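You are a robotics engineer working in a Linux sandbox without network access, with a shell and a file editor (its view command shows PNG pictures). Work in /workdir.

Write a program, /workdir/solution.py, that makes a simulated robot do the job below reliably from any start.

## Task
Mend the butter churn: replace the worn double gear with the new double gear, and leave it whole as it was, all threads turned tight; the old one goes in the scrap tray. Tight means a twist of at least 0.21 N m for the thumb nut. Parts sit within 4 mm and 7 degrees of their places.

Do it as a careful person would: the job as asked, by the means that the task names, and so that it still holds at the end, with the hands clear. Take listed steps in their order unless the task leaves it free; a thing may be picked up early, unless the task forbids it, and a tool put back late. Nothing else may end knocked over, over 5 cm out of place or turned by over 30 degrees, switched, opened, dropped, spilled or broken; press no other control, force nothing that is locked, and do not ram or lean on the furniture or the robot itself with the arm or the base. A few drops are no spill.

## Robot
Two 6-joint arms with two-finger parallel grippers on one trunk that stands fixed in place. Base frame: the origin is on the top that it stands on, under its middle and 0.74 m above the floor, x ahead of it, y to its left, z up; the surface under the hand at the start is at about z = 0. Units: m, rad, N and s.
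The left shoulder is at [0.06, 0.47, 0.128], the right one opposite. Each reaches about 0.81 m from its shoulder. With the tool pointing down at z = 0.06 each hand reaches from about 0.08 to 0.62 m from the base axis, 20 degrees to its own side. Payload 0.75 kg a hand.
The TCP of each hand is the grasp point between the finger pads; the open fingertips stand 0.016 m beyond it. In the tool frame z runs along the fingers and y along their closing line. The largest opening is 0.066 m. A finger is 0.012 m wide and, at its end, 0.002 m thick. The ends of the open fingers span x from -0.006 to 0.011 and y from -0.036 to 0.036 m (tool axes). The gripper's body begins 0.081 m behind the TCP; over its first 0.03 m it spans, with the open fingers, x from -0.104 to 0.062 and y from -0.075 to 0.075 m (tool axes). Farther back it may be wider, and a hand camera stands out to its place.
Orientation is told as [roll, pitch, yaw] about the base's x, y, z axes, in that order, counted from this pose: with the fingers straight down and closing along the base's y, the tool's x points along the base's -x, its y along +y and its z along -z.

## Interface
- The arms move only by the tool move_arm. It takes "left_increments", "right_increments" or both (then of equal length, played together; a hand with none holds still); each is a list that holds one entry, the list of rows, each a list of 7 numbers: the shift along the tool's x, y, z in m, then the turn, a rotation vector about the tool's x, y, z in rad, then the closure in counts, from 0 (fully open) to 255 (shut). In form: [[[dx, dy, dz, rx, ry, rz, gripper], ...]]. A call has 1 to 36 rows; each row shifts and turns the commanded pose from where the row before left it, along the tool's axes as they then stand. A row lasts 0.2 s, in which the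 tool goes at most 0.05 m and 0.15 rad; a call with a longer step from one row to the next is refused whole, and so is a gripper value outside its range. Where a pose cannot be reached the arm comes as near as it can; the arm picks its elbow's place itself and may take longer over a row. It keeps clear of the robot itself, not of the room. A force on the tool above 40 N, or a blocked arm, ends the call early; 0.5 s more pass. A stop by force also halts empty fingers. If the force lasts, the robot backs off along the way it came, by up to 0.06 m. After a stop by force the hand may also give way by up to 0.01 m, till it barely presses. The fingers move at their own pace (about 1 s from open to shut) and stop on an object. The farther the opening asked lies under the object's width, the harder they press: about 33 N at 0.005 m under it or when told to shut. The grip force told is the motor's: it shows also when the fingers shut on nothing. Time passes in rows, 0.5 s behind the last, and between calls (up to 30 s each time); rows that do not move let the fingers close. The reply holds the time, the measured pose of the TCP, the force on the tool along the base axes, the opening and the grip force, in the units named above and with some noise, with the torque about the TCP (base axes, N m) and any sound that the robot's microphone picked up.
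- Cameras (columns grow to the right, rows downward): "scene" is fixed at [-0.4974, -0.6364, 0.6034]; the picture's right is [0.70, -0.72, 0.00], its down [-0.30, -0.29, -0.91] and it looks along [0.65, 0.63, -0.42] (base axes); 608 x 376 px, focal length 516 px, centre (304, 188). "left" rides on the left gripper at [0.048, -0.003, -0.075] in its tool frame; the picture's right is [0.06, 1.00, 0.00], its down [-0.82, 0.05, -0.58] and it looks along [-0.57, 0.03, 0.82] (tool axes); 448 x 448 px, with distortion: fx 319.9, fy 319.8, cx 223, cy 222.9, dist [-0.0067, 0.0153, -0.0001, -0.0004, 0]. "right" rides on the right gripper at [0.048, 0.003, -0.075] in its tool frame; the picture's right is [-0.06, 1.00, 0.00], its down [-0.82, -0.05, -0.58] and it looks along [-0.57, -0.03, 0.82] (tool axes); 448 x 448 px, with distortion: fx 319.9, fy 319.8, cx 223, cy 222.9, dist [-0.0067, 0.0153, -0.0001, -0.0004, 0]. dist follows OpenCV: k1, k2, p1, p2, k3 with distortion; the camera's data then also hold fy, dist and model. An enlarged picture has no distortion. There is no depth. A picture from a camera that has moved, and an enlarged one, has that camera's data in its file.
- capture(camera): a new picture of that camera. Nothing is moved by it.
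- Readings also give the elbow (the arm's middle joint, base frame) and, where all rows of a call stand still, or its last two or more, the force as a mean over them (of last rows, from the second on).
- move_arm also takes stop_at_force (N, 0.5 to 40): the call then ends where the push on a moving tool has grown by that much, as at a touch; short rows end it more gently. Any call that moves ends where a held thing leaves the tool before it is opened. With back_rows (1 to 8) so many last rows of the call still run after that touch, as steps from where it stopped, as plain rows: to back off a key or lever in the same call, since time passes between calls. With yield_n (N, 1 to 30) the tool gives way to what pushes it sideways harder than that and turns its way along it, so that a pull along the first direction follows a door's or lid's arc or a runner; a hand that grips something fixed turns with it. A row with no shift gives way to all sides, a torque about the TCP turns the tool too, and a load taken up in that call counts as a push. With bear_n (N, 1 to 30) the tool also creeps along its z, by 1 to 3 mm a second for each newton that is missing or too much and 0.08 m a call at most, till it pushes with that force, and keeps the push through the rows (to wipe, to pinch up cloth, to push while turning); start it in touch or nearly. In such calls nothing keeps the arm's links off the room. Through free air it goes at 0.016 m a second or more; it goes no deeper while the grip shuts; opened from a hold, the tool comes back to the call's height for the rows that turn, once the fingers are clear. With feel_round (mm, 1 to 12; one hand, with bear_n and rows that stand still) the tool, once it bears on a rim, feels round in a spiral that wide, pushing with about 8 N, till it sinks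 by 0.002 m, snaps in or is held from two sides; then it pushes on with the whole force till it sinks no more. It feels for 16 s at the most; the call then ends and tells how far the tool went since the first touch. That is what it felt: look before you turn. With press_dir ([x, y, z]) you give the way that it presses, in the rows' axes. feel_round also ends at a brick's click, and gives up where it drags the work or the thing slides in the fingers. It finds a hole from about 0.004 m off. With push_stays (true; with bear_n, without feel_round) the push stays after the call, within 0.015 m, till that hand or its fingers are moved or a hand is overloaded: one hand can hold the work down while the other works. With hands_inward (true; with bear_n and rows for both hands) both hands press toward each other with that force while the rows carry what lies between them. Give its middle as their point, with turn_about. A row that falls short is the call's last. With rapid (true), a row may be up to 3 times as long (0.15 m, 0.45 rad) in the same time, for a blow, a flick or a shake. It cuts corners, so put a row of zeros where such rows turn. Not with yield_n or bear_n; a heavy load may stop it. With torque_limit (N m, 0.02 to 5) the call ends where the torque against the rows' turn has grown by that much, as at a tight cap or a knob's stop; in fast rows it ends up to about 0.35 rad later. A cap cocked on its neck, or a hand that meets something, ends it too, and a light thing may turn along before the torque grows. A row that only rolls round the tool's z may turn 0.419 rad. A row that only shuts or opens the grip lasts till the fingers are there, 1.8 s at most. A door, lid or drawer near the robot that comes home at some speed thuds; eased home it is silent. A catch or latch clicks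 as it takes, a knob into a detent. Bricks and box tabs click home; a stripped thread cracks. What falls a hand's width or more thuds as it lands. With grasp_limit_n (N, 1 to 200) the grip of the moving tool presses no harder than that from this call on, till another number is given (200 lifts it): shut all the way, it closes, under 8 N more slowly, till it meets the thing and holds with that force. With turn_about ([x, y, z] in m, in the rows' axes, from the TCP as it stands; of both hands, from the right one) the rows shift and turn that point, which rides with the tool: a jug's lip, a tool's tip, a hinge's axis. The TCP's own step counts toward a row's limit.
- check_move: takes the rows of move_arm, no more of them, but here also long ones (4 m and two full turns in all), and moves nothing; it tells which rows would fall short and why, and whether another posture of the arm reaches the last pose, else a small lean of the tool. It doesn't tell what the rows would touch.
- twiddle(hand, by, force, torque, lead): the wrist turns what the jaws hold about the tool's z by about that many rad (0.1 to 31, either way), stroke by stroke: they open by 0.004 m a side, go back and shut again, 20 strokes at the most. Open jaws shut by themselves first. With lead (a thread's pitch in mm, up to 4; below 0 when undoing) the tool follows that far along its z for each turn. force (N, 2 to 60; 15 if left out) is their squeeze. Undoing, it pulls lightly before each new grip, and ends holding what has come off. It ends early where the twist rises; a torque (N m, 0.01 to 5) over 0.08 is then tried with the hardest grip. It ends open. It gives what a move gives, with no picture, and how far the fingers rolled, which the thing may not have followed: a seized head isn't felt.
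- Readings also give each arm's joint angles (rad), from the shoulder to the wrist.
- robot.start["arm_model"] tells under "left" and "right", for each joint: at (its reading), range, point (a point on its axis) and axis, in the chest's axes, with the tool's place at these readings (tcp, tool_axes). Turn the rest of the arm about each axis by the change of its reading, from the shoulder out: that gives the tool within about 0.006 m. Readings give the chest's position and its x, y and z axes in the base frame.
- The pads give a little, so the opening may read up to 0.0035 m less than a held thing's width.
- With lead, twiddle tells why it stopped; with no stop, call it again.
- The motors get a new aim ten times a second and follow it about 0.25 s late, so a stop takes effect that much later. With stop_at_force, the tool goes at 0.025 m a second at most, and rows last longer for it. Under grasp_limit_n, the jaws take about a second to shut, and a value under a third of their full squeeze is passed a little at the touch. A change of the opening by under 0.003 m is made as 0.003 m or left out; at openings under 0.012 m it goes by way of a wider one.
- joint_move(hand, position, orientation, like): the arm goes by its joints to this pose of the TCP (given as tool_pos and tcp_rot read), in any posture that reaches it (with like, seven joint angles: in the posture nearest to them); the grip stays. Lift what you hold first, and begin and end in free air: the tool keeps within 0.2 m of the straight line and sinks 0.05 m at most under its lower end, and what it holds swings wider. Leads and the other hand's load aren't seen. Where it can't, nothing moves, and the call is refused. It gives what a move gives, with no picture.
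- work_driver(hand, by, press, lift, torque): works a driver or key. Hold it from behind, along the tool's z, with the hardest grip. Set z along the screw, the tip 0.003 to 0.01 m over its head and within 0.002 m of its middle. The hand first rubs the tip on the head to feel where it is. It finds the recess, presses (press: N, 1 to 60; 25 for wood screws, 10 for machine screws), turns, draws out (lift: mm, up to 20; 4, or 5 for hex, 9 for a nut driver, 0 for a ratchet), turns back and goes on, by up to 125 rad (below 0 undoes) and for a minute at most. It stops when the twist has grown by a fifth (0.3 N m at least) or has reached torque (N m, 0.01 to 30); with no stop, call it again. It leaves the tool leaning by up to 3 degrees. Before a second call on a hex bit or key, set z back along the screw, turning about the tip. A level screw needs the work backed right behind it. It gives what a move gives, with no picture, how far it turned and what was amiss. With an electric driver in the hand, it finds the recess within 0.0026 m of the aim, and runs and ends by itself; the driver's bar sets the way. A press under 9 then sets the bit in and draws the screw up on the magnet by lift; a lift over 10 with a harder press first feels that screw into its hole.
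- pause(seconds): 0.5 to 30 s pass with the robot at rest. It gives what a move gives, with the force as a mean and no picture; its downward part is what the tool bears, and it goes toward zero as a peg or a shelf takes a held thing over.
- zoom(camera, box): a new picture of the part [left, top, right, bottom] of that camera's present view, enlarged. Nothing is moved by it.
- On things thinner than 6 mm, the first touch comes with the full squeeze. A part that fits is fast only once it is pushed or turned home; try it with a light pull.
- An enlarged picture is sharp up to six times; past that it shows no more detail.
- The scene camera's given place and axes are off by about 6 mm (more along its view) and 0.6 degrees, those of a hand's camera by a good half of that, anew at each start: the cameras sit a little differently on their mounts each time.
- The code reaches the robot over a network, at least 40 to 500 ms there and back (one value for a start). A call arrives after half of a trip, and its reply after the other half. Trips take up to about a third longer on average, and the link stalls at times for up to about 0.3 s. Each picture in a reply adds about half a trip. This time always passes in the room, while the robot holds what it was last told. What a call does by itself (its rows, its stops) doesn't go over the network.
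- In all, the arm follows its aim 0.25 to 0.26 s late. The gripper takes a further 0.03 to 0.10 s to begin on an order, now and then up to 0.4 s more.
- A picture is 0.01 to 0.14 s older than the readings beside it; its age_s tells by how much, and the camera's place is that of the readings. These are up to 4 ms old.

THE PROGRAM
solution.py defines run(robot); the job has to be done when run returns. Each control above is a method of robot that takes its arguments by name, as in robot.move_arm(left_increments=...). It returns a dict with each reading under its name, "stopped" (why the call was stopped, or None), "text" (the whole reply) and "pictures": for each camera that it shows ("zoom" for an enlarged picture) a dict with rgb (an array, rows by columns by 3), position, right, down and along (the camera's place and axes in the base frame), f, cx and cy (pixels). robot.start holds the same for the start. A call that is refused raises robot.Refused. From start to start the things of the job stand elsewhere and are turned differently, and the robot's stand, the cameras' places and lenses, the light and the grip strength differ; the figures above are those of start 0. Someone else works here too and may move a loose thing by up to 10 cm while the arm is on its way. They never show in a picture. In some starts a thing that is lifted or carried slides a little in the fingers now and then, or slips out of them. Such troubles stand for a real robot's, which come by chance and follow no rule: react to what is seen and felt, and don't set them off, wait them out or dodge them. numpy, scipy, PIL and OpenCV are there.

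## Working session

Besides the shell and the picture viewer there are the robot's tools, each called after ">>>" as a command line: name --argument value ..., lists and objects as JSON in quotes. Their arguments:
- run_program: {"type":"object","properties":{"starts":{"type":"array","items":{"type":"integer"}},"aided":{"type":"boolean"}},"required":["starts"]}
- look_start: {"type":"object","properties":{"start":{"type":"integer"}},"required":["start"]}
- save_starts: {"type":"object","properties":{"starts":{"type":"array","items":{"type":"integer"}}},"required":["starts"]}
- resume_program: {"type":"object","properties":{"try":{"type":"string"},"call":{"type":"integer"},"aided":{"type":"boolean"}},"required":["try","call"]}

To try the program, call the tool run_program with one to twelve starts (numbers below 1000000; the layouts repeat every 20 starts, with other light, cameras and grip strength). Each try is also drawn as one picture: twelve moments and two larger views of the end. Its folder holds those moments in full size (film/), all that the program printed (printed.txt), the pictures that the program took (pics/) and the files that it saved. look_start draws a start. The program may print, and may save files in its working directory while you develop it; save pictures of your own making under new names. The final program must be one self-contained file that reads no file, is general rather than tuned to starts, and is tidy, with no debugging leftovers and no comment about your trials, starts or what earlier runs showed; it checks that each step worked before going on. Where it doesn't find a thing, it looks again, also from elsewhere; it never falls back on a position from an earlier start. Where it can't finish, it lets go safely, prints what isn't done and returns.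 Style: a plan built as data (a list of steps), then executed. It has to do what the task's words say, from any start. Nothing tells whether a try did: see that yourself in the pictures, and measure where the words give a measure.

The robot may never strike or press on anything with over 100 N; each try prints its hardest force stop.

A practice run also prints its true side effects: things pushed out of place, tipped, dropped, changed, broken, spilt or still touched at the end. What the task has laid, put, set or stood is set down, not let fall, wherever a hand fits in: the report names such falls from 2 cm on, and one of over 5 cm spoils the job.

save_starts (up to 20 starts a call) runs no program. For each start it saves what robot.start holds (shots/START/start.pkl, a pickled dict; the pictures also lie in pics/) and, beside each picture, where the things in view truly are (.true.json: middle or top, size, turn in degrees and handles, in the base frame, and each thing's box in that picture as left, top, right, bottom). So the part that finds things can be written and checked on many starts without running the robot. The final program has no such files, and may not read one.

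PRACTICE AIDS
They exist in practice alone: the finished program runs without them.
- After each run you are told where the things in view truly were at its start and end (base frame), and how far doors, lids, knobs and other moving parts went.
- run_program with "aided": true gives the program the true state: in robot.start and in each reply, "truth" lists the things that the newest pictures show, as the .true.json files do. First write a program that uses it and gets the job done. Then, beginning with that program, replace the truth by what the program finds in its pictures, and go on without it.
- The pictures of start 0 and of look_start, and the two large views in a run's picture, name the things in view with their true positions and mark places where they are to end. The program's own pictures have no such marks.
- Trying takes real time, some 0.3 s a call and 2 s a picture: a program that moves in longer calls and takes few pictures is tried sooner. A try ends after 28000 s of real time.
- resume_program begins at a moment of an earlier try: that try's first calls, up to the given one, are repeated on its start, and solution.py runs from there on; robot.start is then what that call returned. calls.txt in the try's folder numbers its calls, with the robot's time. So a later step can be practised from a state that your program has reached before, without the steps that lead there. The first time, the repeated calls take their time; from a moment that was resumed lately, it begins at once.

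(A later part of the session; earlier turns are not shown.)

```bash
cd /workdir; cat src/d_arms.py
```

```text
# ---------------------------------------------------------------- arms

FRICTION = np.array([2.2, 6.5, 6.5, 3, 3, 2.5]) * 1e-3   # how far each joint trails its command, rad
MAX_OPENING = 66 * MM
LEAN_BACK = -.62   # the shoulder's limit, which keeps the elbow out of the unseen space behind it


class Chain:
    """The kinematics of one arm, from the model that the robot gives."""

    def __init__(self, start, side):
        model = start['arm_model'][side]
        chest = pose(start['chest position'], np.array(start['chest axes']).T)
        self.joints = [k for k, axis in enumerate(model['axis']) if np.any(axis)]
        self.tool = chest @ pose(model['tcp'], Rotation.from_matrix(np.array(model['tool_axes']).T).as_matrix())
        axes = unit(np.array(model['axis'])[self.joints] @ chest[:3, :3].T)
        self.senses = np.r_[np.ones(5), np.sign(axes[5] @ self.tool[:3, 2])]   # both wrists count clockwise
        self.axes = axes * self.senses[:, None]
        self.rest = np.array(model['at'])[self.joints] * self.senses
        self.low, self.high = np.array(model['range'])[self.joints].T
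        self.points = apply(chest, np.array(model['point'])[self.joints])
        self.span = length(np.diff(self.points[[1, 2, 4]], axis=0)).sum()   # from shoulder to wrist

    def links(self, q):
        """The pose of the tool, and a point and the axis of each joint."""
        T, points, axes = np.eye(4), [], []
        for point, axis, angle in zip(self.points, self.axes, q - self.rest):
            points.append(apply(T, point))
            axes.append(T[:3, :3] @ axis)
            R = spin(axis * angle)
            T = T @ pose(point - R @ point, R)
        return T @ self.tool, np.array(points), np.array(axes)

    def forward(self, q):
        return self.links(q)[0]

    def solve(self, goal, q):
        """The joint angles near q that reach goal, or None."""
        q = np.array(q, float)
        for _ in range(20):
            T, points, axes = self.links(q)
            miss = gap(goal, T)
            if np.abs(miss).max() < 2e-5:
                return q
            J = np.c_[np.cross(axes, T[:3, 3] - points), axes].T
            step = np.linalg.solve(J.T @ J + 1e-5 * np.eye(6), J.T @ miss)
            q += step * min(1, .5 / np.abs(step).max())
        return None


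def fingers_at(opening):
    return [(shape, pose([0, side * opening / 2, 0])) for side, shape in FINGERS.items()]


class Hand:
    """One arm with its gripper and camera.

    q are the joint angles as the motors tell them, aim is where they are commanded to, and sag is the part
    of the difference that friction doesn't explain. bias holds what the pictures show to be wrong with the
    readings: six joint offsets, then a shift and a turn of fingers and camera, which ride together.
    """

    def __init__(self, robot, side):
        self.robot, self.side = robot, side
        self.chain = Chain(robot.start, side)
        self.shoulder = self.chain.points[1]
        self.bias = np.zeros(12)
        self.q = self.chain.rest
        self.note(robot.start)
        self.aim, self.sag = self.q.copy(), np.zeros(6)
        self.closure = 0
        self.mount = inv(self.T) @ View(robot.start['pictures'][side]).T
        self.balance = np.ones(3, np.float32)

    # -- where it is

    def note(self, reply):
        self.reply = reply
        R = Rotation.from_euler('xyz', self.reading('tcp_rot')).as_matrix() @ FINGERS_DOWN
        told = self.reading('joint angles')[self.chain.joints] * self.chain.senses
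        q = self.chain.solve(pose(self.reading('tool_pos'), R), told)
        self.q = told if q is None else q
        self.opening = float(self.reading('gripper_width'))

    def reading(self, name):
        return np.array(self.reply[f'{self.side}_{name}'])

    @property
    def seating(self):
        return pose(self.bias[6:9], spin(self.bias[9:]))

    def forward(self, q):
        return self.chain.forward(q + self.bias[:6]) @ self.seating

    @property
    def T(self):
        return self.forward(self.q)

    def look(self):
        """A new picture, which knows the state of the hand that it was taken with."""
        view = View(self.robot.capture(camera=self.side)['pictures'][self.side])
        view.hand, view.q, view.opening = self, self.q, self.opening
        return self.place(view)

    def place(self, view):
        """Brings a picture up to date with what has been learnt about the hand."""
        T = self.forward(view.q)
        view.T, view.balance = T @ self.mount, self.balance
        view.fingers = [(shape, T @ place) for shape, place in fingers_at(view.opening)]
        return view

    def find_balance(self, views):
        """Learns the camera's colour cast from the table, the largest plain patch in its pictures."""
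        colours = [view.rgb[max(view.patches, key=np.sum)] for view in views if view.patches]
        if colours:
            colour = np.median(np.vstack(colours), 0)
            self.balance = (colour.mean() / colour).astype(np.float32)

    def find_mount(self, view):
        """Learns where the camera sits from the outlines of the fingers in a picture. Tells whether it did."""
        fingers, T = fingers_at(view.opening), self.forward(view.q)
        fits = [match(view, fingers, T, (), (5 * MM, .45 * DEG), (6, 4, 2, 1, .7), FINGER_TIP * UP, T @ pose(d))
                for d in np.mgrid[-1:2, -1:2:2, -1:2:2].reshape(3, -1).T * [5 * MM, 3 * MM, 3 * MM]]
        best = max(fits, key=lambda fit: fit.score)
        if best.score > .75:
            self.mount = inv(best.T) @ view.T
        return best.score > .75

    # -- where it can go

    def solve(self, goal, q):
        q = self.chain.solve(goal @ inv(self.seating), q + self.bias[:6])
        return None if q is None else q - self.bias[:6]

    def posture(self, goal, margin=0.06):
        """The joint readings that put the tool at goal, elbow up, or None where it is out of reach."""
        chain = self.chain
        there, here = goal[:2, 3] - self.shoulder[:2], chain.tool[:2, 3] - self.shoulder[:2]
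        q = chain.rest.copy()
        q[0] += wrapped(bearing(there) - bearing(here)) * np.sign(chain.axes[0, 2])
        q[5] += yaw_of(inv(chain.forward(q)) @ goal)
        q = self.solve(goal, q)
        if q is None:
            return None
        q = wrapped(q)
        return q if q[1] > LEAN_BACK and np.all((q > chain.low + margin) & (q < chain.high - margin)) else None

    def line(self, goal, q=None):
        """Postures along the straight line from q, or from the present posture, to goal."""
        q = self.q if q is None else q
        T = self.forward(q)
        d = gap(goal, T)
        n = 1 + int(max(length(d[:3]) / 0.02, length(d[3:]) / 0.3))
        path = []
        for k in range(1, n + 1):
            q = self.solve(nudged(T, d * k / n, T[:3, 3]), q)
            if q is None:
                raise Failed(f'the {self.side} hand does not reach')
            path.append(q)
        return path

    def ascent(self, q, height):
        """Postures from q straight up to that height, drawn in toward the shoulder where the arm is too short."""
        T, path = self.forward(q), []
        wrist = self.chain.links(q + self.bias[:6])[1][4] - self.shoulder
        out = wrist * [1, 1, 0]
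        for rise in np.arange(height - T[2, 3], 0, -.025)[::-1]:
            reach = np.sqrt(max(.975 * self.chain.span, length(wrist)) ** 2 - (wrist[2] + rise) ** 2)
            q = self.solve(pose(rise * UP - unit(out) * max(0, length(out) - reach)) @ T, q)
            if q is None or np.any((q < self.chain.low) | (q > self.chain.high)):
                break
            path.append(q)
        return path

    def route(self, q, height):
        """The postures that lead up to that height, those that lead across, and those down to posture q."""
        up, down = [self.q, *self.ascent(self.q, height)], [q, *self.ascent(q, height)]
        count = 2 + int((np.abs(down[-1] - up[-1]) / [.07, .07, .07, .2, .2, .24]).max())
        return up[1:-1], list(np.linspace(up[-1], down[-1], count)), down[-2::-1]

    def vantages(self, point, distance, turn=0., lean=0.):
        """Postures in which the camera looks at a point, first as asked and then ever more otherwise.

        The hand is turned by turn, and the camera drawn back toward the shoulder by lean.
        """
        ways = product(np.arange(-.12, .5, .03), np.array([0, 40, -40, 80, -80]) * DEG)
        for back, extra in sorted(ways, key=lambda way: abs(way[0] - lean) + .15 * abs(way[1])):
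            R = spin((bearing(point - self.shoulder) + turn + extra) * UP) @ FINGERS_DOWN
            sight = unit(R @ self.mount[:3, :3] @ [0, -.25, 1])
            eye = point - distance * sight + back * unit((self.shoulder - point) * [1, 1, 0])
            axis = np.cross(sight, unit(point - eye))
            aimed = spin(unit(axis) * np.arcsin(length(axis))) @ R
            q = self.posture(pose(eye - aimed @ self.mount[:3, 3], aimed))
            if q is not None:
                yield q

    # -- moving

    def send(self, rows, **how):
        """Plays rows and tells whether all of them ran."""
        for k in range(0, len(rows), 36):
            self.note(self.robot.move_arm(**{f'{self.side}_increments': [rows[k:k + 36]]}, **how))
            if self.reply['stopped'] or any(words in self.reply['text'] for words in ('out of reach', 'short by')):
                self.forget_aim()
                return False
        return True

    def forget_aim(self):
        self.aim, self.sag = self.q.copy(), np.zeros(6)

    def follow(self, path, step=0.035, touching=False, **how):
        """Goes through postures, leading each joint by its friction. Tells whether the move ran to its end."""
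        rows, start, q = [], self.q, self.q
        lead = self.aim - self.q - self.sag
        command = self.chain.forward(self.aim)
        for goal in path:
            d = gap(self.chain.forward(goal), self.chain.forward(q))
            n = 1 + int(max(length(d[:3]) / step, length(d[3:]) / .125, np.abs(goal - q)[[0, 5]].max() / .2))
            for between in np.linspace(q, goal, n + 1)[1:]:
                lead = np.clip(lead + 6 * (goal - q) / n, -FRICTION, FRICTION)
                following = self.chain.forward(between + self.sag + lead)
                rows += self.rows(inv(command) @ following)
                command = following
            q = goal
        self.aim = q + self.sag + lead
        done = self.send(rows + [self.still()], **how)
        if done and not touching:
            trail = self.aim - self.q
            slid = (np.abs(lead) >= FRICTION) & (np.abs(self.q - start) > 2e-3)
            self.sag = np.where(slid, trail - lead, np.clip(self.sag, trail - FRICTION, trail + FRICTION))
        return done

    def rows(self, move):
        turn = rotvec(move[:3, :3])
        n = 1 + int(max(length(move[:3, 3]) / .049, length(turn) / .148))
        return [[*map(float, move[:3, 3] @ spin(turn * k / n) / n), *map(float, turn / n), self.closure]
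                for k in range(n)]

    def still(self):
        return [0, 0, 0, 0, 0, 0, self.closure]

    def go(self, goal, **how):
        return self.follow(self.line(goal), **how)

    def settle(self, goal, tolerance):
        """Edges toward goal till the tool is within tolerance of it sideways."""
        for _ in range(4):
            miss = gap(goal, self.T)
            if length(miss[:3] * [1, 1, .65]) < tolerance:
                return
            self.go(goal, step=.005)

    def set_opening(self, opening):
        self.closure = int(np.clip(round(255 * (1 - opening / MAX_OPENING)), 0, 255))

    def grip(self, opening, **how):
        self.set_opening(opening)
        self.send([self.still()], **how)

    def wiggle(self, radius, angle):
        """Circles and turns to and fro under a light push, as one does with a part that sticks."""
        phases = np.linspace(0, 4 * np.pi, 25)
        size = np.minimum(1, np.minimum(phases, phases[::-1]) / 2)
        poses = [pose(s * radius * np.array([np.cos(a), np.sin(a), 0]), spin(s * angle * np.sin(a / 2) * UP))
                 for a, s in zip(phases, size)]
        self.send([row for A, B in zip(poses, poses[1:]) for row in self.rows(inv(A) @ B)], bear_n=3)
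        self.forget_aim()

    def roll(self, angle, rise=0., rate=.41):
        """Rows that turn the tool about its own axis, clockwise from above where the angle is positive."""
        n = 1 + int(abs(angle) / rate)
        self.aim[5] += angle
        self.aim = self.chain.solve(self.chain.forward(self.aim) @ pose(-rise * UP), self.aim)
        return [[0, 0, -rise / n, 0, 0, angle / n, self.closure]] * n

    def twist(self, torque, pitch):
        """Screws on with the hardest grip, and tells whether the twist rose to that torque. Ends open."""
        self.note(self.robot.twiddle(hand=self.side, by=3, force=30, torque=torque, lead=pitch / MM))
        self.forget_aim()
        return 'rose to the torque' in self.reply['text']


class Calibration:
    """Works out the bias of both hands from sightings of one thing that stands level on the table."""

    SPREAD = np.tile(np.r_[np.array([2.5, 1.5, 1.5, 3.5, 3.5, 2]) * DEG, [.5 * MM] * 3, [.25 * DEG] * 3], 2)
    NOISE = np.diag(np.r_[[.4 * MM] * 3, [.2 * DEG] * 3] ** 2)

    def __init__(self, hands, pivot):
        self.hands, self.pivot = hands, pivot
        self.sightings = []

    def add(self, view, found):
        """Takes in a sighting and returns the pose that it now gives."""
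        spread = np.linalg.inv(found.weight + np.eye(6)) + self.NOISE
        seen = inv(view.hand.forward(view.q)) @ found.T
        self.sightings.append((view.hand, view.q, seen, np.linalg.inv(spread)))
        trust = np.ones(len(self.sightings))
        for _ in range(5):
            level = levelled(view.hand.forward(view.q) @ seen)
            rows = [(*self.linearised(*sighting[:3], level), sighting[3]) for sighting in self.sightings]
            bias = np.concatenate([hand.bias for hand in self.hands])
            H = np.diag(np.r_[self.SPREAD ** -2, 1, 1, 1]) + sum(t * A.T @ W @ A for t, (A, _, W) in zip(trust, rows))
            g = np.r_[bias / self.SPREAD ** 2, 0, 0, 0] + sum(t * A.T @ W @ miss for t, (A, miss, W) in zip(trust, rows))
            change = -np.linalg.solve(H, g)
            trust = np.array([1 / (1 + (miss + A @ change) @ W @ (miss + A @ change) / 12) for A, miss, W in rows])
            for hand, part in zip(self.hands, np.split(change[:24], 2)):
                hand.bias = hand.bias + part
        self.trust = trust
        return view.hand.forward(view.q) @ seen

    def linearised(self, hand, q, seen, level):
        """How far a sighting is off the level pose, and how that changes with the biases and with that pose."""
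        tool, points, axes = hand.chain.links(q + hand.bias[:6])
        T = hand.forward(q) @ seen
        centre, frame = apply(T, self.pivot), tool[:3, :3].T
        A = np.zeros((6, 27))
        first = 12 * self.hands.index(hand)
        A[:, first:first + 12] = np.vstack([np.c_[np.cross(axes, centre - points), axes], np.c_[frame, 0 * frame],
                                            np.c_[np.cross(frame, centre - tool[:3, 3]), frame]]).T
        A[[0, 1, 5], [24, 25, 26]] = -1
        return A, gap(T, level, self.pivot)
```

```bash
cd /workdir; cat src/e_room.py src/f_senses.py
```

```text
# ---------------------------------------------------------------- the room

CELL = 10 * MM
TALLEST = 0.28   # what stands on the table unrecognised is taken to be as high as the leaflet,
STEEPEST = 2.8   # and to rise from its front edge as steeply
ROOMY = 25 * MM  # more clearance than this is of no further use


class Room:
    """A map of the table: where it has been seen to be bare, and where something else stands."""

    CORNER, SIZE = np.array([-.3, -.8, 0]), np.array([100, 160, 1])

    def __init__(self, hands):
        self.cells = self.CORNER + CELL * np.moveaxis(np.indices(self.SIZE), 0, -1)[:, :, 0]
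        self.body = [(TRUNK, pose()), *((ARM_BASE, pose(hand.shoulder * [1, 1, 0])) for hand in hands)]
        self.bare = np.zeros(self.SIZE[:2], bool)
        self.table, self.strange = self.bare.copy(), self.bare.copy()

    def index(self, P):
        """The row and column of the cell under each point."""
        return np.clip(((P - self.CORNER) / CELL).round().astype(int), 0, self.SIZE - 1)[..., :2]

    def at(self, layer, P):
        return layer[tuple(np.moveaxis(self.index(P), -1, 0))]

    def footprint(self, outlines, margin):
        mask = np.zeros(self.SIZE[:2], np.uint8)
        for P in outlines:
            fill(mask, self.index(P)[:, ::-1])
        return widened(mask > 0, margin)

    def chart(self, views, items):
        """Maps the table from pictures of it; items are the things on it that have been recognised."""
        self.bare[:] = False
        for view in views:
            pixels = view.project(self.cells.reshape(-1, 3))
            shown = view.shows(pixels)
            u, v = pixels[shown].round().astype(int).T
            self.bare.reshape(-1)[shown] |= view.bare[v, u]
        labels, _ = ndimage.label(self.bare)
        self.bare = labels == 1 + np.bincount(labels[labels > 0] - 1, minlength=1).argmax()
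        self.table = self.footprint([self.cells[self.bare]], 0)
        feet = [apply(T, shape.corners[shape.corners[:, 2] < .05]) for shape, T in items + self.body]
        self.bare |= self.footprint(feet, 3 * CELL) & self.table
        labels, _ = ndimage.label(ndimage.binary_opening(self.table & ~self.bare, np.ones((3, 3))))
        large = (labels > 0) & (np.bincount(labels.flat)[labels] * CELL ** 2 > .02)
        self.strange = ~widened(~widened(large, .08), .08)

    def obstacles(self, items):
        """Points on all that a hand could run into."""
        rise = ndimage.maximum_filter1d(STEEPEST * CELL * np.cumsum(self.strange, axis=0), 9, axis=1)
        top = np.minimum(rise, TALLEST) * self.strange
        foot = ndimage.minimum_filter(top, 3)
        walls = [self.cells[self.strange & (foot < z + .01) & (z < top + .01)] + z * UP
                 for z in np.arange(0, TALLEST + .01, .02)]
        return cKDTree(np.vstack([*walls, *(apply(T, shape.dots) for shape, T in items + self.body)]))

    def free(self, items):
        """How far each cell is from anything that isn't bare table."""
        feet = [apply(T, shape.corners[shape.corners[:, 2] < .06]) for shape, T in items + self.body]
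        return CELL * ndimage.distance_transform_edt(self.bare & ~self.strange & ~self.footprint(feet, 0))


def widened(mask, margin):
    return CELL * ndimage.distance_transform_edt(~mask) <= margin if mask.any() else mask


class Envelope:
    """Balls that stand for a hand with what it holds, to tell how far it stays from the obstacles."""

    def __init__(self, hand, obstacles, opening, load=()):
        self.hand, self.obstacles = hand, obstacles
        fingers = np.vstack([apply(T, np.vstack([shape.dots, shape.corners])) for shape, T in fingers_at(opening)])
        near = np.vstack([fingers, *(apply(T, shape.dots) for shape, T in load)])
        self.balls = np.vstack([np.c_[near, np.zeros(len(near))], np.c_[GRIPPER.dots[::3], np.full(len(GRIPPER.dots[::3]), .01)]])

    def clearance_of(self, P, radii):
        return min(ROOMY, (self.obstacles.query(P, distance_upper_bound=ROOMY + np.max(radii))[0] - radii).min())

    def of_tool(self, T):
        return self.clearance_of(apply(T, self.balls[:, :3]), self.balls[:, 3])

    def of_arm(self, q):
        """The clearance of the hand and of the links that lead to it."""
        _, joints, _ = self.hand.chain.links(q + self.hand.bias[:6])
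        links = np.vstack([np.linspace(joints[a], joints[b], 10) for a, b in ((1, 2), (2, 4), (4, 5))])
        links = links[length(links - self.hand.shoulder) > .15]
        return min(self.of_tool(self.hand.forward(q)), self.clearance_of(links, .04))

# ---------------------------------------------------------------- knowing where things are

SURE = .62   # the share of a thing's edges that have to show where they should
SLACK = dict(loose=np.r_[4 * MM, 4 * MM, 2 * MM, .7 * DEG, .7 * DEG, 3 * DEG],
             seated=np.r_[1 * MM, 1 * MM, 1 * MM, .7 * DEG, .7 * DEG, 3 * DEG],
             held=(2 * MM, 1.5 * DEG), churn=(4 * MM, 1 * DEG), wide=(6 * MM, 4 * DEG), unknown=(15 * MM, 5 * DEG))
SURVEY = [(.16, 10), (.2, 45), (.32, 50), (.32, 80), (.16, 75), (.18, 115)]   # distance and bearing from the shoulder
SIGHTINGS = [(.26, 0, 0), (.24, 70, 0), (.24, -70, .03), (.24, 0, .12)]   # distance, turn and lean for calibrating
HIGH = .36


class Scene:
    """Keeps track of the things, finds them in pictures and moves the hands about between them."""

    def __init__(self, robot):
        self.hands = [Hand(robot, side) for side in ('left', 'right')]
        self.things = things_of_the_job()
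        self.churn, self.tray = self.things['churn'], self.things['scrap tray']
        self.room = Room(self.hands)
        self.busy = None

    def group(self, thing):
        return [other for other in self.things.values() if other.on is thing] + [thing]

    def items(self, but=()):
        """Shape and pose of all things whose place is known."""
        lost = [member for thing in self.things.values() if thing.place is None for member in self.group(thing)]
        return [thing.item for thing in self.things.values() if thing not in [*but, *lost]]

    # -- getting about

    def envelope(self, hand, but=(), opening=None):
        load = self.group(hand)[:-1]
        return Envelope(hand, self.room.obstacles(self.items([*but, *load])), opening or hand.opening,
                        [(part.shape, part.place) for part in load])

    def high_posture(self, hand, distance, angle):
        inward = -np.sign(hand.shoulder[1])
        return hand.posture(pose(hand.shoulder * [1, 1, 0]) @ yawed(inward * angle * DEG)
                            @ pose([distance, 0, HIGH], FINGERS_DOWN))

    def travel(self, hand, q):
        """Brings a hand to a posture by the lowest way that is clear, with the other hand out of the way."""
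        if q is None:
            raise Failed(f'the {hand.side} hand does not reach')
        if self.busy not in (None, hand):
            self.rest()
        self.busy, envelope = hand, self.envelope(hand)
        routes = []
        for height in [*np.arange(max(hand.T[2, 3], hand.forward(q)[2, 3]), HIGH, .025), HIGH]:
            up, across, down = hand.route(q, height)
            routes.append((min(map(envelope.of_arm, across)) - .01 * height, up + across + down))
            if routes[-1][0] > .75 * ROOMY:
                break
        if not hand.follow(max(routes, key=lambda pair: pair[0])[1]):
            raise Failed(f'the {hand.side} hand was stopped on its way')

    def rest(self):
        if self.busy:
            self.travel(self.busy, self.high_posture(self.busy, .2, 0))
        self.busy = None

    def look_at(self, hand, point, distance, turn=0., lean=0.):
        envelope = self.envelope(hand)
        self.travel(hand, next((q for q in hand.vantages(point, distance, turn, lean)
                                if envelope.of_arm(q) > 15 * MM), None))
        return hand.look()

    def other(self, hand):
        return self.hands[hand is self.hands[0]]

    def nearest(self, point):
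        return sorted(self.hands, key=lambda hand: length(hand.shoulder - point))

    def survey(self):
        """Pictures of the whole table, taken as they are asked for."""
        for hand, place in product(self.hands, SURVEY):
            self.travel(hand, self.high_posture(hand, *place))
            yield hand.look()

    # -- seeing

    def parted(self, view, thing):
        """A thing with all that is on it, as a rigid group, and all else that may hide it."""
        group = self.group(thing)
        return ([(member.shape, pose() if member is thing else member.place) for member in group],
                self.items(but=group) + view.fingers)

    def see(self, view, thing):
        """Tells whether a thing is about where it is thought to be, and if so notes just where."""
        rigid, others = self.parted(view, thing)
        kind = ('churn' if thing is self.churn else 'loose' if thing.on is None
                else 'held' if thing.on in self.hands else 'seated')
        guess = thing.T if kind == 'held' else righted(thing.T, rigid[0][0].middle)
        found = match(view, rigid, guess, others, SLACK[kind], (3, 2, 1, .7))
        if found.score < .75:
            turns = np.arange(4) * thing.period / 4 if 0 < thing.period < 1 else [0]
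            guesses = [guess @ yawed(turn) for turn in turns]
            if kind == 'held':
                pads, line = apply(thing.on.T, PADS), thing.on.T[:3, 1]
                guesses += [nudged(guess, np.r_[0, 0, 0, line * swing * DEG], pads) for swing in range(-28, 29, 8)]
            again = search(view, rigid, guesses, others, 30, SLACK['wide'])
            found = again if again.score > found.score + .1 else found
        if found.score > SURE:
            thing.put(found.T, thing.on)
        return found.score > SURE

    def recognise(self, view, thing, spot, yaws=None):
        """The best fit of a thing that stands near a spot on the table, turned any way."""
        rigid, others = self.parted(view, thing)
        if yaws is None:
            yaws = np.arange(0, thing.period, min(12 * DEG, thing.period / 4)) if thing.period else [0]
        if thing is not self.churn:
            guesses = [pose(spot + z * UP) @ yawed(yaw) @ pose(-thing.shape.middle * [1, 1, 0])
                       for yaw in yaws for z in (-.007, 0, .007)]
            return search(view, rigid, guesses, others, 40, (8 * MM, 2 * DEG), tries=5)
        plain = [item for item in rigid if item[0] in (PLATE, BRIDGE, NUT, CRANK)]
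        guesses = [pose(spot + z * UP) @ yawed(yaw) for yaw in yaws for z in (-.012, .012)]
        rough = search(view, plain, guesses, others, 40, SLACK['unknown'], tries=4)
        fits = [match(view, rigid, rough.T @ yawed(yaw), others, (4 * MM, 2 * DEG), (3, 2, 1, .7)) for yaw in (0, np.pi)]
        return max(fits, key=lambda fit: fit.score)

    def spots(self, views, thing):
        """Places on the table where pictures show what may be the thing, each with its picture, the likeliest first."""
        shape, found = PLATE if thing is self.churn else thing.shape, []
        for view in views:
            if shape.tint in ('red', 'blue'):
                mask, around = view.tints[shape.tint], ~view.cover(view.fingers, 2)
            else:
                mask, around = self.unexplained(view, thing), view.bare
            for doubt, spot in blobs(view, mask, around, shape.middle[2], ConvexHull(shape.corners[:, :2]).volume):
                if length(self.nearest(spot)[0].shoulder - spot) < .65:
                    found.append((doubt, spot, view))
        return [entry[1:] for entry in sorted(found, key=lambda entry: entry[0])]

    def unexplained(self, view, thing):
        pixels = np.moveaxis(np.indices(view.rgb.shape[:2])[::-1], 0, -1)
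        open_table = ndimage.binary_erosion(self.room.table & ~self.room.strange, iterations=2)
        mask = self.room.at(open_table, view.at_height(pixels, 0)).reshape(pixels.shape[:2])
        mask &= ~view.bare & ~view.cover(self.items(but=[thing]) + self.room.body + view.fingers, 9)
        return ndimage.binary_opening(mask, np.ones((7, 7)))

    def views_round(self, point):
        for hand, (distance, turn) in product(self.nearest(point), ((.33, 0), (.33, 90), (.33, -90))):
            if length(hand.shoulder - point) < .7:
                yield self.look_at(hand, point, distance, turn * DEG)

    def find(self, thing, views=()):
        """Looks for a thing in the given pictures, round its last place, and then all over the table."""
        height = (PLATE if thing is self.churn else thing.shape).middle[2] * UP
        nearby = () if thing.place is None else self.views_round(thing.T[:3, 3] * [1, 1, 0] + height)
        distance = .13 + .6 * length(np.ptp(thing.shape.corners[:, :2], axis=0))
        tried = []
        for batch in chain([views], ([view] for view in chain(nearby, self.survey()))):
            for spot, _ in self.spots(batch, thing)[:4]:
                visits = sum(length(spot - other) < .03 for other in tried)
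                if visits < 2:
                    tried.append(spot)
                    view = self.look_at(self.nearest(spot)[0], spot + height, distance, visits * 80 * DEG)
                    closer = [other for other, _ in self.spots([view], thing) if length(other - spot) < .05]
                    found = self.recognise(view, thing, closer[0] if closer else spot)
                    if found.score > SURE + .05:
                        return thing.put(found.T, None)
        raise Failed(f'the {thing.name} is not to be found')

    # -- first look

    def look_round(self):
        """Finds the things, maps the table and learns how the arms and cameras differ from their readings."""
        views = list(self.survey())
        for hand in self.hands:
            own = [view for view in views if view.hand is hand]
            hand.find_balance(own)
            if not any(hand.find_mount(view) for view in own[::-1]):
                raise Failed(f'the {hand.side} camera does not show its fingers')
        views = [view.hand.place(view) for view in views]
        self.find_churn(views)
        self.room.chart(views, self.items())
        views = [view.hand.place(view) for view in views + self.calibrate()]
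        self.room.chart(views, self.items())
        self.find(self.tray, views)
        self.room.chart(views, self.items())
        self.find(self.things['new gear'], views)
        self.room.chart(views, self.items())

    def find_churn(self, views):
        """Finds the churn without going near it, for the readings are still rough."""
        again = (entry for view in self.survey() for entry in self.spots([view], self.churn))
        for spot, view in chain(self.spots(views, self.churn), again):
            found = self.recognise(view, self.churn, spot, np.arange(0, np.pi, 10 * DEG))
            if found.score > SURE + .05:
                return self.churn.put(levelled(found.T), None)
        raise Failed('the churn is not to be found')

    def calibrate(self):
        """Lets each hand look at the churn from several sides, and returns the pictures."""
        calibration, views = Calibration(self.hands, PLATE.middle), []
        for hand in self.nearest(self.churn.T[:3, 3]):
            count = 0
            for distance, turn, lean in SIGHTINGS * 2:
                view = self.look_at(hand, apply(self.churn.T, .16 * UP), distance, turn * DEG, lean)
                views.append(view)
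                here, yaws = self.churn.T[:3, 3] * [1, 1, 0], yaw_of(self.churn.T) + np.array([-6, 0, 6]) * DEG
                spots = [here] + [spot for spot, _ in self.spots([view], self.churn) if length(spot - here) < .12]
                fits = (self.recognise(view, self.churn, spot, yaws) for spot in spots)
                found = next((fit for fit in fits if fit.score > SURE + .05), None)
                if found:
                    self.churn.put(levelled(calibration.add(view, found)), None)
                    count += 1
                if count == len(SIGHTINGS):
                    break
            if count < 2:
                raise Failed(f'the {hand.side} camera does not make out the churn')
        return views
```

```bash
cd /workdir; cat src/g_job.py src/h_plan.py
```

```text
# ---------------------------------------------------------------- handling the parts

TRIES = 4
TRAY_FLOOR = 4 * MM
SPARE = ('cap', 'crank', 'collar', 'first nut', 'second nut', 'new gear')   # may be cleared away, in this order
PITCH, THREAD = 1.25 * MM, 7 * MM   # of the nuts, and how far they rise till they are off
TWISTS = (.3, .3, .27, .24)          # N m, asked for in turn in case the fingers slip
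ROLL = 2.85                          # how far the wrist is rolled either way


class Job(Scene):
    """The steps of the job, and the handling that they are made of."""

    def __init__(self, robot):
        super().__init__(robot)
        self.reserved = {}

    # -- choosing how

    def judge(self, hand, part, places):
        """A function that gives, for a grip on the part, the best of these places: its merit, clearance and pose.

        The merit is the arm's clearance, less a little for stretch and roll.
        """
        at_churn = places[0][2, 3] > .1
        envelope = self.envelope(hand, [part, *(self.group(self.churn) if at_churn else ())], part.opening)
        lift = max(part.free + 5 * MM, self.hover(part))
        stroke = .9 if at_churn and part.shape is NUT else 0

        def rate(tool):
            q = hand.posture(tool)
            if q is None or abs(q[5]) > 2.7 - stroke or hand.posture(raised(tool, lift)) is None:
                return -np.inf, -np.inf
            clearance = min(envelope.of_arm(q + [0, 0, 0, 0, 0, roll]) for roll in {-stroke, 0, stroke})
            return clearance - .03 * length(tool[:2, 3] - hand.shoulder[:2]) - .001 * abs(q[5]), clearance

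        return lambda grip: max(((*rate(T @ grip), T) for T in places), key=lambda rating: rating[0])

    def choose_grip(self, part, goals=(), hands=()):
        """The hand and grip that suit the part's place best and, if any does, one of the goals too."""
        if part.on in self.hands:
            return part.on, inv(part.place)
        options = []
        for hand in hands or self.hands:
            here, there = self.judge(hand, part, [part.T]), self.judge(hand, part, goals or [part.T])
            for grip in part.grips:
                merit = here(grip)[0]
                if merit > -np.inf:
                    options.append((merit + max(there(grip)[0], -1), hand, grip))
        if not options:
            raise Failed(f'the {part.name} is out of reach')
        return max(options, key=lambda option: option[0])[1:]

    def choose_goal(self, hand, part, grip, goals):
        merit, _, goal = self.judge(hand, part, goals)(grip)
        return goal if merit > -np.inf else None

    def gets_at(self, hand, part, place):
        judge = self.judge(hand, part, [place])
        return any(judge(grip)[1] > 6 * MM for grip in part.grips)

    def free_place(self, hand, part, grip, takers=()):
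        """A pose on the bare table at which this hand can leave the part and the takers can get at it."""
        items = self.items(but=[part]) + [(other.shape, T) for other, T in self.reserved.items() if other is not part]
        free, cells = self.room.free(items), self.room.cells
        envelope = Envelope(hand, self.room.obstacles(items), part.opening, [(part.shape, inv(grip))])
        spans = np.array([length(cells - taker.shoulder * [1, 1, 0]) for taker in {hand, *takers}])
        cost = spans.max(0) + .5 * length(cells - self.churn.T[:3, 3])
        turns = np.array([0, 1, -1, 2, -2, 3, -3, 4, -4, 5, -5, 6]) * 30 * DEG

        def fitting(spot, margin):
            for turn in turns + bearing(spot - hand.shoulder):
                goal = levelled(pose(spot, spin(turn * UP) @ FINGERS_DOWN @ grip[:3, :3].T))
                if (self.room.at(free, apply(goal, part.shape.dots)).min() > margin
                        and envelope.of_tool(goal @ grip) > .7 * margin):
                    yield goal

        def workable(goal, margin):
            q = hand.posture(goal @ grip)
            return (q is not None and abs(q[5]) < 2.6 and hand.posture(raised(goal @ grip, .08)) is not None
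                    and all(envelope.of_arm(above) > .7 * margin for above in hand.ascent(q, HIGH))
                    and all(self.gets_at(taker, part, goal) for taker in takers))

        for margin in (22 * MM, 12 * MM):
            usable = (free > margin + 10 * MM) & (spans.min(0) > .195) & (spans.max(0) < .56)
            for spot in cells[usable][np.argsort(cost[usable])]:
                for goal in islice(fitting(spot, margin), 2):
                    if workable(goal, margin):
                        return goal
        return None

    def make_room(self, hand, part, grip, takers=()):
        """A free place for the part; where there is none, the other hand first clears parts over to its side."""
        other = self.other(hand)
        goal = self.free_place(hand, part, grip, takers)
        for spare in [self.things[name] for name in SPARE]:
            if (goal is None and spare.on is None and spare is not part and part.on is not hand
                    and self.within(hand, spare.T, .58) and self.gets_at(other, spare, spare.T)):
                self.park(self.take(spare, hands=[other]), spare)
                goal = self.free_place(hand, part, grip, takers)
        if goal is None:
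            raise Failed(f'there is no room on the table for the {part.name}')
        return goal

    @staticmethod
    def within(hand, T, span):
        return length(T[:2, 3] - hand.shoulder[:2]) < span

    @staticmethod
    def hover(part):
        """How far the hand rises from its grip to be clear of the part."""
        return part.shape.top - part.tips + 15 * MM

    # -- looking

    def glance(self, hand, thing):
        """Looks at a thing, first at what it is on, and tells whether it is where it should be."""
        view = hand.look()
        return all(self.see(view, other) for other in ([thing.on] if isinstance(thing.on, Thing) else []) + [thing])

    def glance_with(self, hand, part, thing):
        """Looks at the part in the hand and, if one is given, at the thing that it is to be put on."""
        self.feel(hand, part)
        view = hand.look()
        self.see(view, part)
        there = thing is None or self.see(view, thing)
        if there and thing is self.churn and part.follows:
            self.see(view, self.things[part.follows])
        return there

    def feel(self, hand, part):
        if hand.opening < part.width - 6 * MM:
            part.put(levelled(part.T), None)
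            hand.grip(MAX_OPENING)
            raise Failed(f'the {part.name} slipped out of the fingers')

    # -- taking

    def reach_for(self, part, goals=(), hands=()):
        """Puts the open fingers of a hand round the part, and returns that hand."""
        for _ in range(TRIES):
            hand, grip = self.choose_grip(part, goals, hands)
            hand.set_opening(part.opening)
            self.travel(hand, hand.posture(raised(part.T @ grip, self.hover(part))))
            if not self.glance(hand, part):
                self.find(part.on or part)
                continue
            above = raised(part.T @ grip, self.hover(part) - 8 * MM)
            hand.go(above, step=.01)
            if hand.go(part.T @ grip, step=.005, stop_at_force=10):
                hand.settle(part.T @ grip, 1 * MM)
                return hand
            hand.go(above, step=.01)
        raise Failed(f'the fingers do not get round the {part.name}')

    def close_on(self, hand, part):
        hand.grip(0, grasp_limit_n=200)
        if abs(hand.opening - part.width) > 2.5 * MM:
            hand.grip(part.opening)
            hand.go(raised(hand.T, self.hover(part)), step=.01)
            raise Failed(f'the {part.name} was missed')
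        part.put(part.T, hand)
        part.place[1, 3] = 0

    def take(self, part, goals=(), hands=()):
        """Lifts a part off the table or the churn, and returns the hand that has it."""
        if part.on in self.hands:
            return part.on
        lift = part.free if part.on is self.churn else 15 * MM
        hand = self.reach_for(part, goals, hands)
        self.close_on(hand, part)
        if not hand.go(raised(hand.T, lift), step=.005, stop_at_force=15):
            raise Failed(f'the {part.name} does not come away')
        self.feel(hand, part)
        return hand

    def fetch(self, part, goals):
        """Gets a part into a hand that reaches a goal, by way of the table if need be; returns hand and goal."""
        for _ in range(TRIES):
            hand, grip = self.choose_grip(part, goals)
            goal = self.choose_goal(hand, part, grip, goals)
            if goal is None:
                self.make_room(hand, part, grip, [self.other(hand)])
                self.park(self.take(part, hands=[hand]), part, [self.other(hand)])
            elif part.on is not hand:
                self.take(part, goals)
            else:
                return hand, goal
        raise Failed(f'no hand can bring the {part.name} to its place')

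    # -- putting down

    def bring(self, hand, part, goal):
        try:
            self.travel(hand, hand.posture(goal @ inv(part.place)))
        finally:
            self.feel(hand, part)

    def touch_down(self, hand, part, goal):
        """Lowers the part till it stands, and tells whether that was at the height of the goal."""
        hand.go(raised(goal, 9 * MM) @ inv(part.place), step=.008)
        for _ in range(2):
            hand.go(raised(goal, -12 * MM) @ inv(part.place), step=.002, stop_at_force=4, touching=True)
            self.feel(hand, part)
            if abs(part.T[2, 3] - goal[2, 3]) < 5 * MM:
                return True
        hand.go(raised(goal, .04) @ inv(part.place), step=.01)
        return False

    def let_go(self, hand, part, on):
        """Opens the fingers, rises clear of the part and checks that it has stayed."""
        part.put(part.T, on)
        hand.grip(part.opening)
        hand.go(raised(hand.T, self.hover(part)), step=.01)
        if not self.glance(hand, part):
            raise Failed(f'the {part.name} is not where it was put')

    def park(self, hand, part, takers=()):
        goal = self.make_room(hand, part, inv(part.place), takers)
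        self.bring(hand, part, raised(goal, .04))
        self.glance_with(hand, part, None)
        if not self.touch_down(hand, part, goal):
            self.room.bare &= length(self.room.cells - goal[:3, 3]) > .03
            raise Failed(f'the {part.name} found no level place on the table')
        self.reserved.pop(part, None)
        self.let_go(hand, part, None)

    # -- fitting

    def seat_of(self, part, short=0.):
        """The pose in which a part belongs, turned to mesh with the one that it follows."""
        lead = self.things.get(part.follows)
        yaw = part.ratio * wrapped(yaw_of(lead.place), lead.period) if lead else 0
        return self.churn.T @ raised(part.seat, short) @ yawed(yaw)

    def insert(self, part, short=0.):
        """Slides a part down onto its pin, shaft or studs, to within short of its seat, and keeps hold of it."""
        turns = np.arange(0, 2 * np.pi, part.period or 30 * DEG) if part.period < np.pi else [0]
        seat = self.seat_of(part)
        hand, goal = self.fetch(part, [seat @ yawed(turn) for turn in turns])
        turn = inv(seat) @ goal

        def tool(height):
            return self.seat_of(part, height) @ turn @ inv(part.place)

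        def missing():
            return (inv(self.seat_of(part, short)) @ part.T)[2, 3]

        self.bring(hand, part, self.seat_of(part, part.free + 5 * MM) @ turn)
        if not self.glance_with(hand, part, self.churn):
            self.find(self.churn)
            raise Failed('the churn was not in its place')
        hand.go(tool(part.free), step=.005)
        for _ in range(TRIES):
            hand.go(tool(part.snug + 3.5 * MM), step=.005, stop_at_force=10)
            self.glance_with(hand, part, self.churn)
            hand.settle(tool(part.snug + 3 * MM), .5 * MM)
            hand.go(tool(part.snug + 1.5 * MM), step=.003)
            for wiggle in range(4):
                hand.go(tool(short - 6 * MM), step=.003, stop_at_force=5, touching=True)
                self.feel(hand, part)
                if missing() < 2.5 * MM:
                    return hand
                if wiggle < 3:
                    hand.wiggle((1.5 + wiggle) * MM, part.play)
            hand.go(raised(hand.T, part.free - short - missing()), step=.005)
        raise Failed(f'the {part.name} does not go on')

    def check_seated(self, part):
        off = inv(part.seat) @ part.place
        if part.on is not self.churn or length(off[:3, 3]) > 2.5 * MM or tilt_of(off) > 5 * DEG:
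            raise Failed(f'the {part.name} is not in its seat')

    # -- threads

    @staticmethod
    def lift_of(nut):
        return nut.place[2, 3] - nut.seat[2, 3]

    def roll_range(self, hand):
        """How far the wrist can roll either way without coming near the trunk."""
        envelope = self.envelope(hand, self.group(self.churn))
        least = min(10 * MM, envelope.of_tool(hand.T) - 2 * MM)
        ends = []
        for way in (-1, 1):
            roll = hand.q[5]
            while way * roll < ROLL and envelope.of_tool(hand.forward(np.r_[hand.q[:5], roll + way * .15])) > least:
                roll = np.clip(roll + way * .15, -ROLL, ROLL)
            ends.append(roll)
        if ends[1] - ends[0] < .6:
            raise Failed(f'the {hand.side} hand has no room to turn')
        return ends

    def regrip(self, hand, nut, roll, squeeze):
        """Opens, rolls the wrist to that angle, looks at the nut and takes it again."""
        hand.grip(nut.opening)
        hand.send(hand.roll(roll - hand.q[5]))
        self.glance(hand, nut)
        grip = nut.T @ nut.grips[0]
        hand.settle(nut.T @ yawed(yaw_of(hand.T @ inv(grip))) @ nut.grips[0], .8 * MM)
        hand.grip(0, grasp_limit_n=squeeze)

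    def turn(self, hand, nut, roll, **how):
        """Turns the nut by rolling the wrist to that angle; returns the turn and whether nothing stopped it."""
        start, height = hand.q[5], self.lift_of(nut)

        def rise(angle):
            return np.clip(height - angle * PITCH / (2 * np.pi), 0, THREAD) - height

        done = hand.send(hand.roll(roll - start, rise(roll - start)), **how)
        nut.place = raised(nut.place, rise(hand.q[5] - start))
        return hand.q[5] - start, done

    # -- the steps

    def reserve_room(self, name):
        part = self.things[name]
        hand, grip = self.choose_grip(part)
        self.reserved[part] = self.make_room(hand, part, grip)

    def lay_aside(self, name):
        part = self.things[name]
        if part.on is None:
            return self.find(part)
        self.reserve_room(name)
        self.park(self.take(part), part)

    def unscrew(self, name):
        nut = self.things[name]
        if nut.on is self.churn:
            self.reserve_room(name)
            hand = self.reach_for(nut)
            low, high = self.roll_range(hand)
            left = ((THREAD - self.lift_of(nut)) / PITCH + .6) * 2 * np.pi
            while left > 0:
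                self.regrip(hand, nut, high, 200)
                turned, ran_free = self.turn(hand, nut, low)
                left += turned
                if not ran_free and turned > -.5:
                    self.let_go(hand, nut, self.churn)
                    raise Failed(f'the {name} does not turn')
            self.close_on(hand, nut)
            if not hand.go(raised(hand.T, nut.free - THREAD), step=.005, stop_at_force=10):
                self.let_go(hand, nut, self.churn)
                raise Failed(f'the {name} does not come off')
        self.lay_aside(name)

    def scrap(self, name):
        part = self.things[name]
        hand, goal = self.fetch(part, [levelled(self.tray.T, TRAY_FLOOR) @ yawed(k * np.pi / 4) for k in range(8)])
        self.bring(hand, part, raised(goal, .09))
        if not self.glance_with(hand, part, self.tray):
            self.find(self.tray)
            raise Failed('the scrap tray was not in its place')
        if not self.touch_down(hand, part, pose([*self.tray.T[:2, 3], TRAY_FLOOR], goal[:3, :3])):
            raise Failed(f'the {name} does not come to rest in the tray')
        self.let_go(hand, part, self.tray)

    def fit(self, name):
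        part = self.things[name]
        hand = self.insert(part)
        self.let_go(hand, part, self.churn)
        self.check_seated(part)

    def screw_on(self, name):
        nut = self.things[name]
        if nut.on is self.churn:
            hand = self.reach_for(nut)
        else:
            hand = self.insert(nut, short=THREAD)
            nut.put(nut.T, self.churn)
        low, high = self.roll_range(hand)
        left = (THREAD / PITCH + 4) * 2 * np.pi
        while left > 0:
            self.regrip(hand, nut, low, 12)
            turned, ran_free = self.turn(hand, nut, high, torque_limit=.1)
            left -= max(turned, 1)
            if not ran_free:
                self.regrip(hand, nut, (low + high) / 2, 200)
                if any(hand.twist(torque, PITCH) for torque in TWISTS):
                    break
        self.let_go(hand, nut, self.churn)
        self.check_seated(nut)
        if left <= 0:
            raise Failed(f'the {name} does not get tight')

# ---------------------------------------------------------------- the plan

PLAN = [
    ('look_round',),
    ('reserve_room', 'bridge'),
    ('lay_aside', 'cap'),
    ('lay_aside', 'crank'),
    ('lay_aside', 'collar'),
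    ('unscrew', 'first nut'),
    ('unscrew', 'second nut'),
    ('lay_aside', 'bridge'),
    ('lay_aside', 'crank gear'),
    ('scrap', 'worn gear'),
    ('fit', 'new gear'),
    ('fit', 'crank gear'),
    ('fit', 'bridge'),
    ('screw_on', 'second nut'),
    ('screw_on', 'first nut'),
    ('fit', 'collar'),
    ('fit', 'crank'),
    ('fit', 'cap'),
    ('rest',),
]


def carry_out(job, action, *names):
    """Does one step, beginning it anew where something goes wrong. Tells whether it is done."""
    for _ in range(3):
        try:
            getattr(job, action)(*names)
            return True
        except (Failed, job.hands[0].robot.Refused) as trouble:
            print(f'{action}: {trouble}')
    return False


def run(robot):
    job = Job(robot)
    for k, step in enumerate(PLAN):
        if not carry_out(job, *step):
            print('Not done:', '; '.join(' '.join(step) for step in PLAN[k:]))
            return
```

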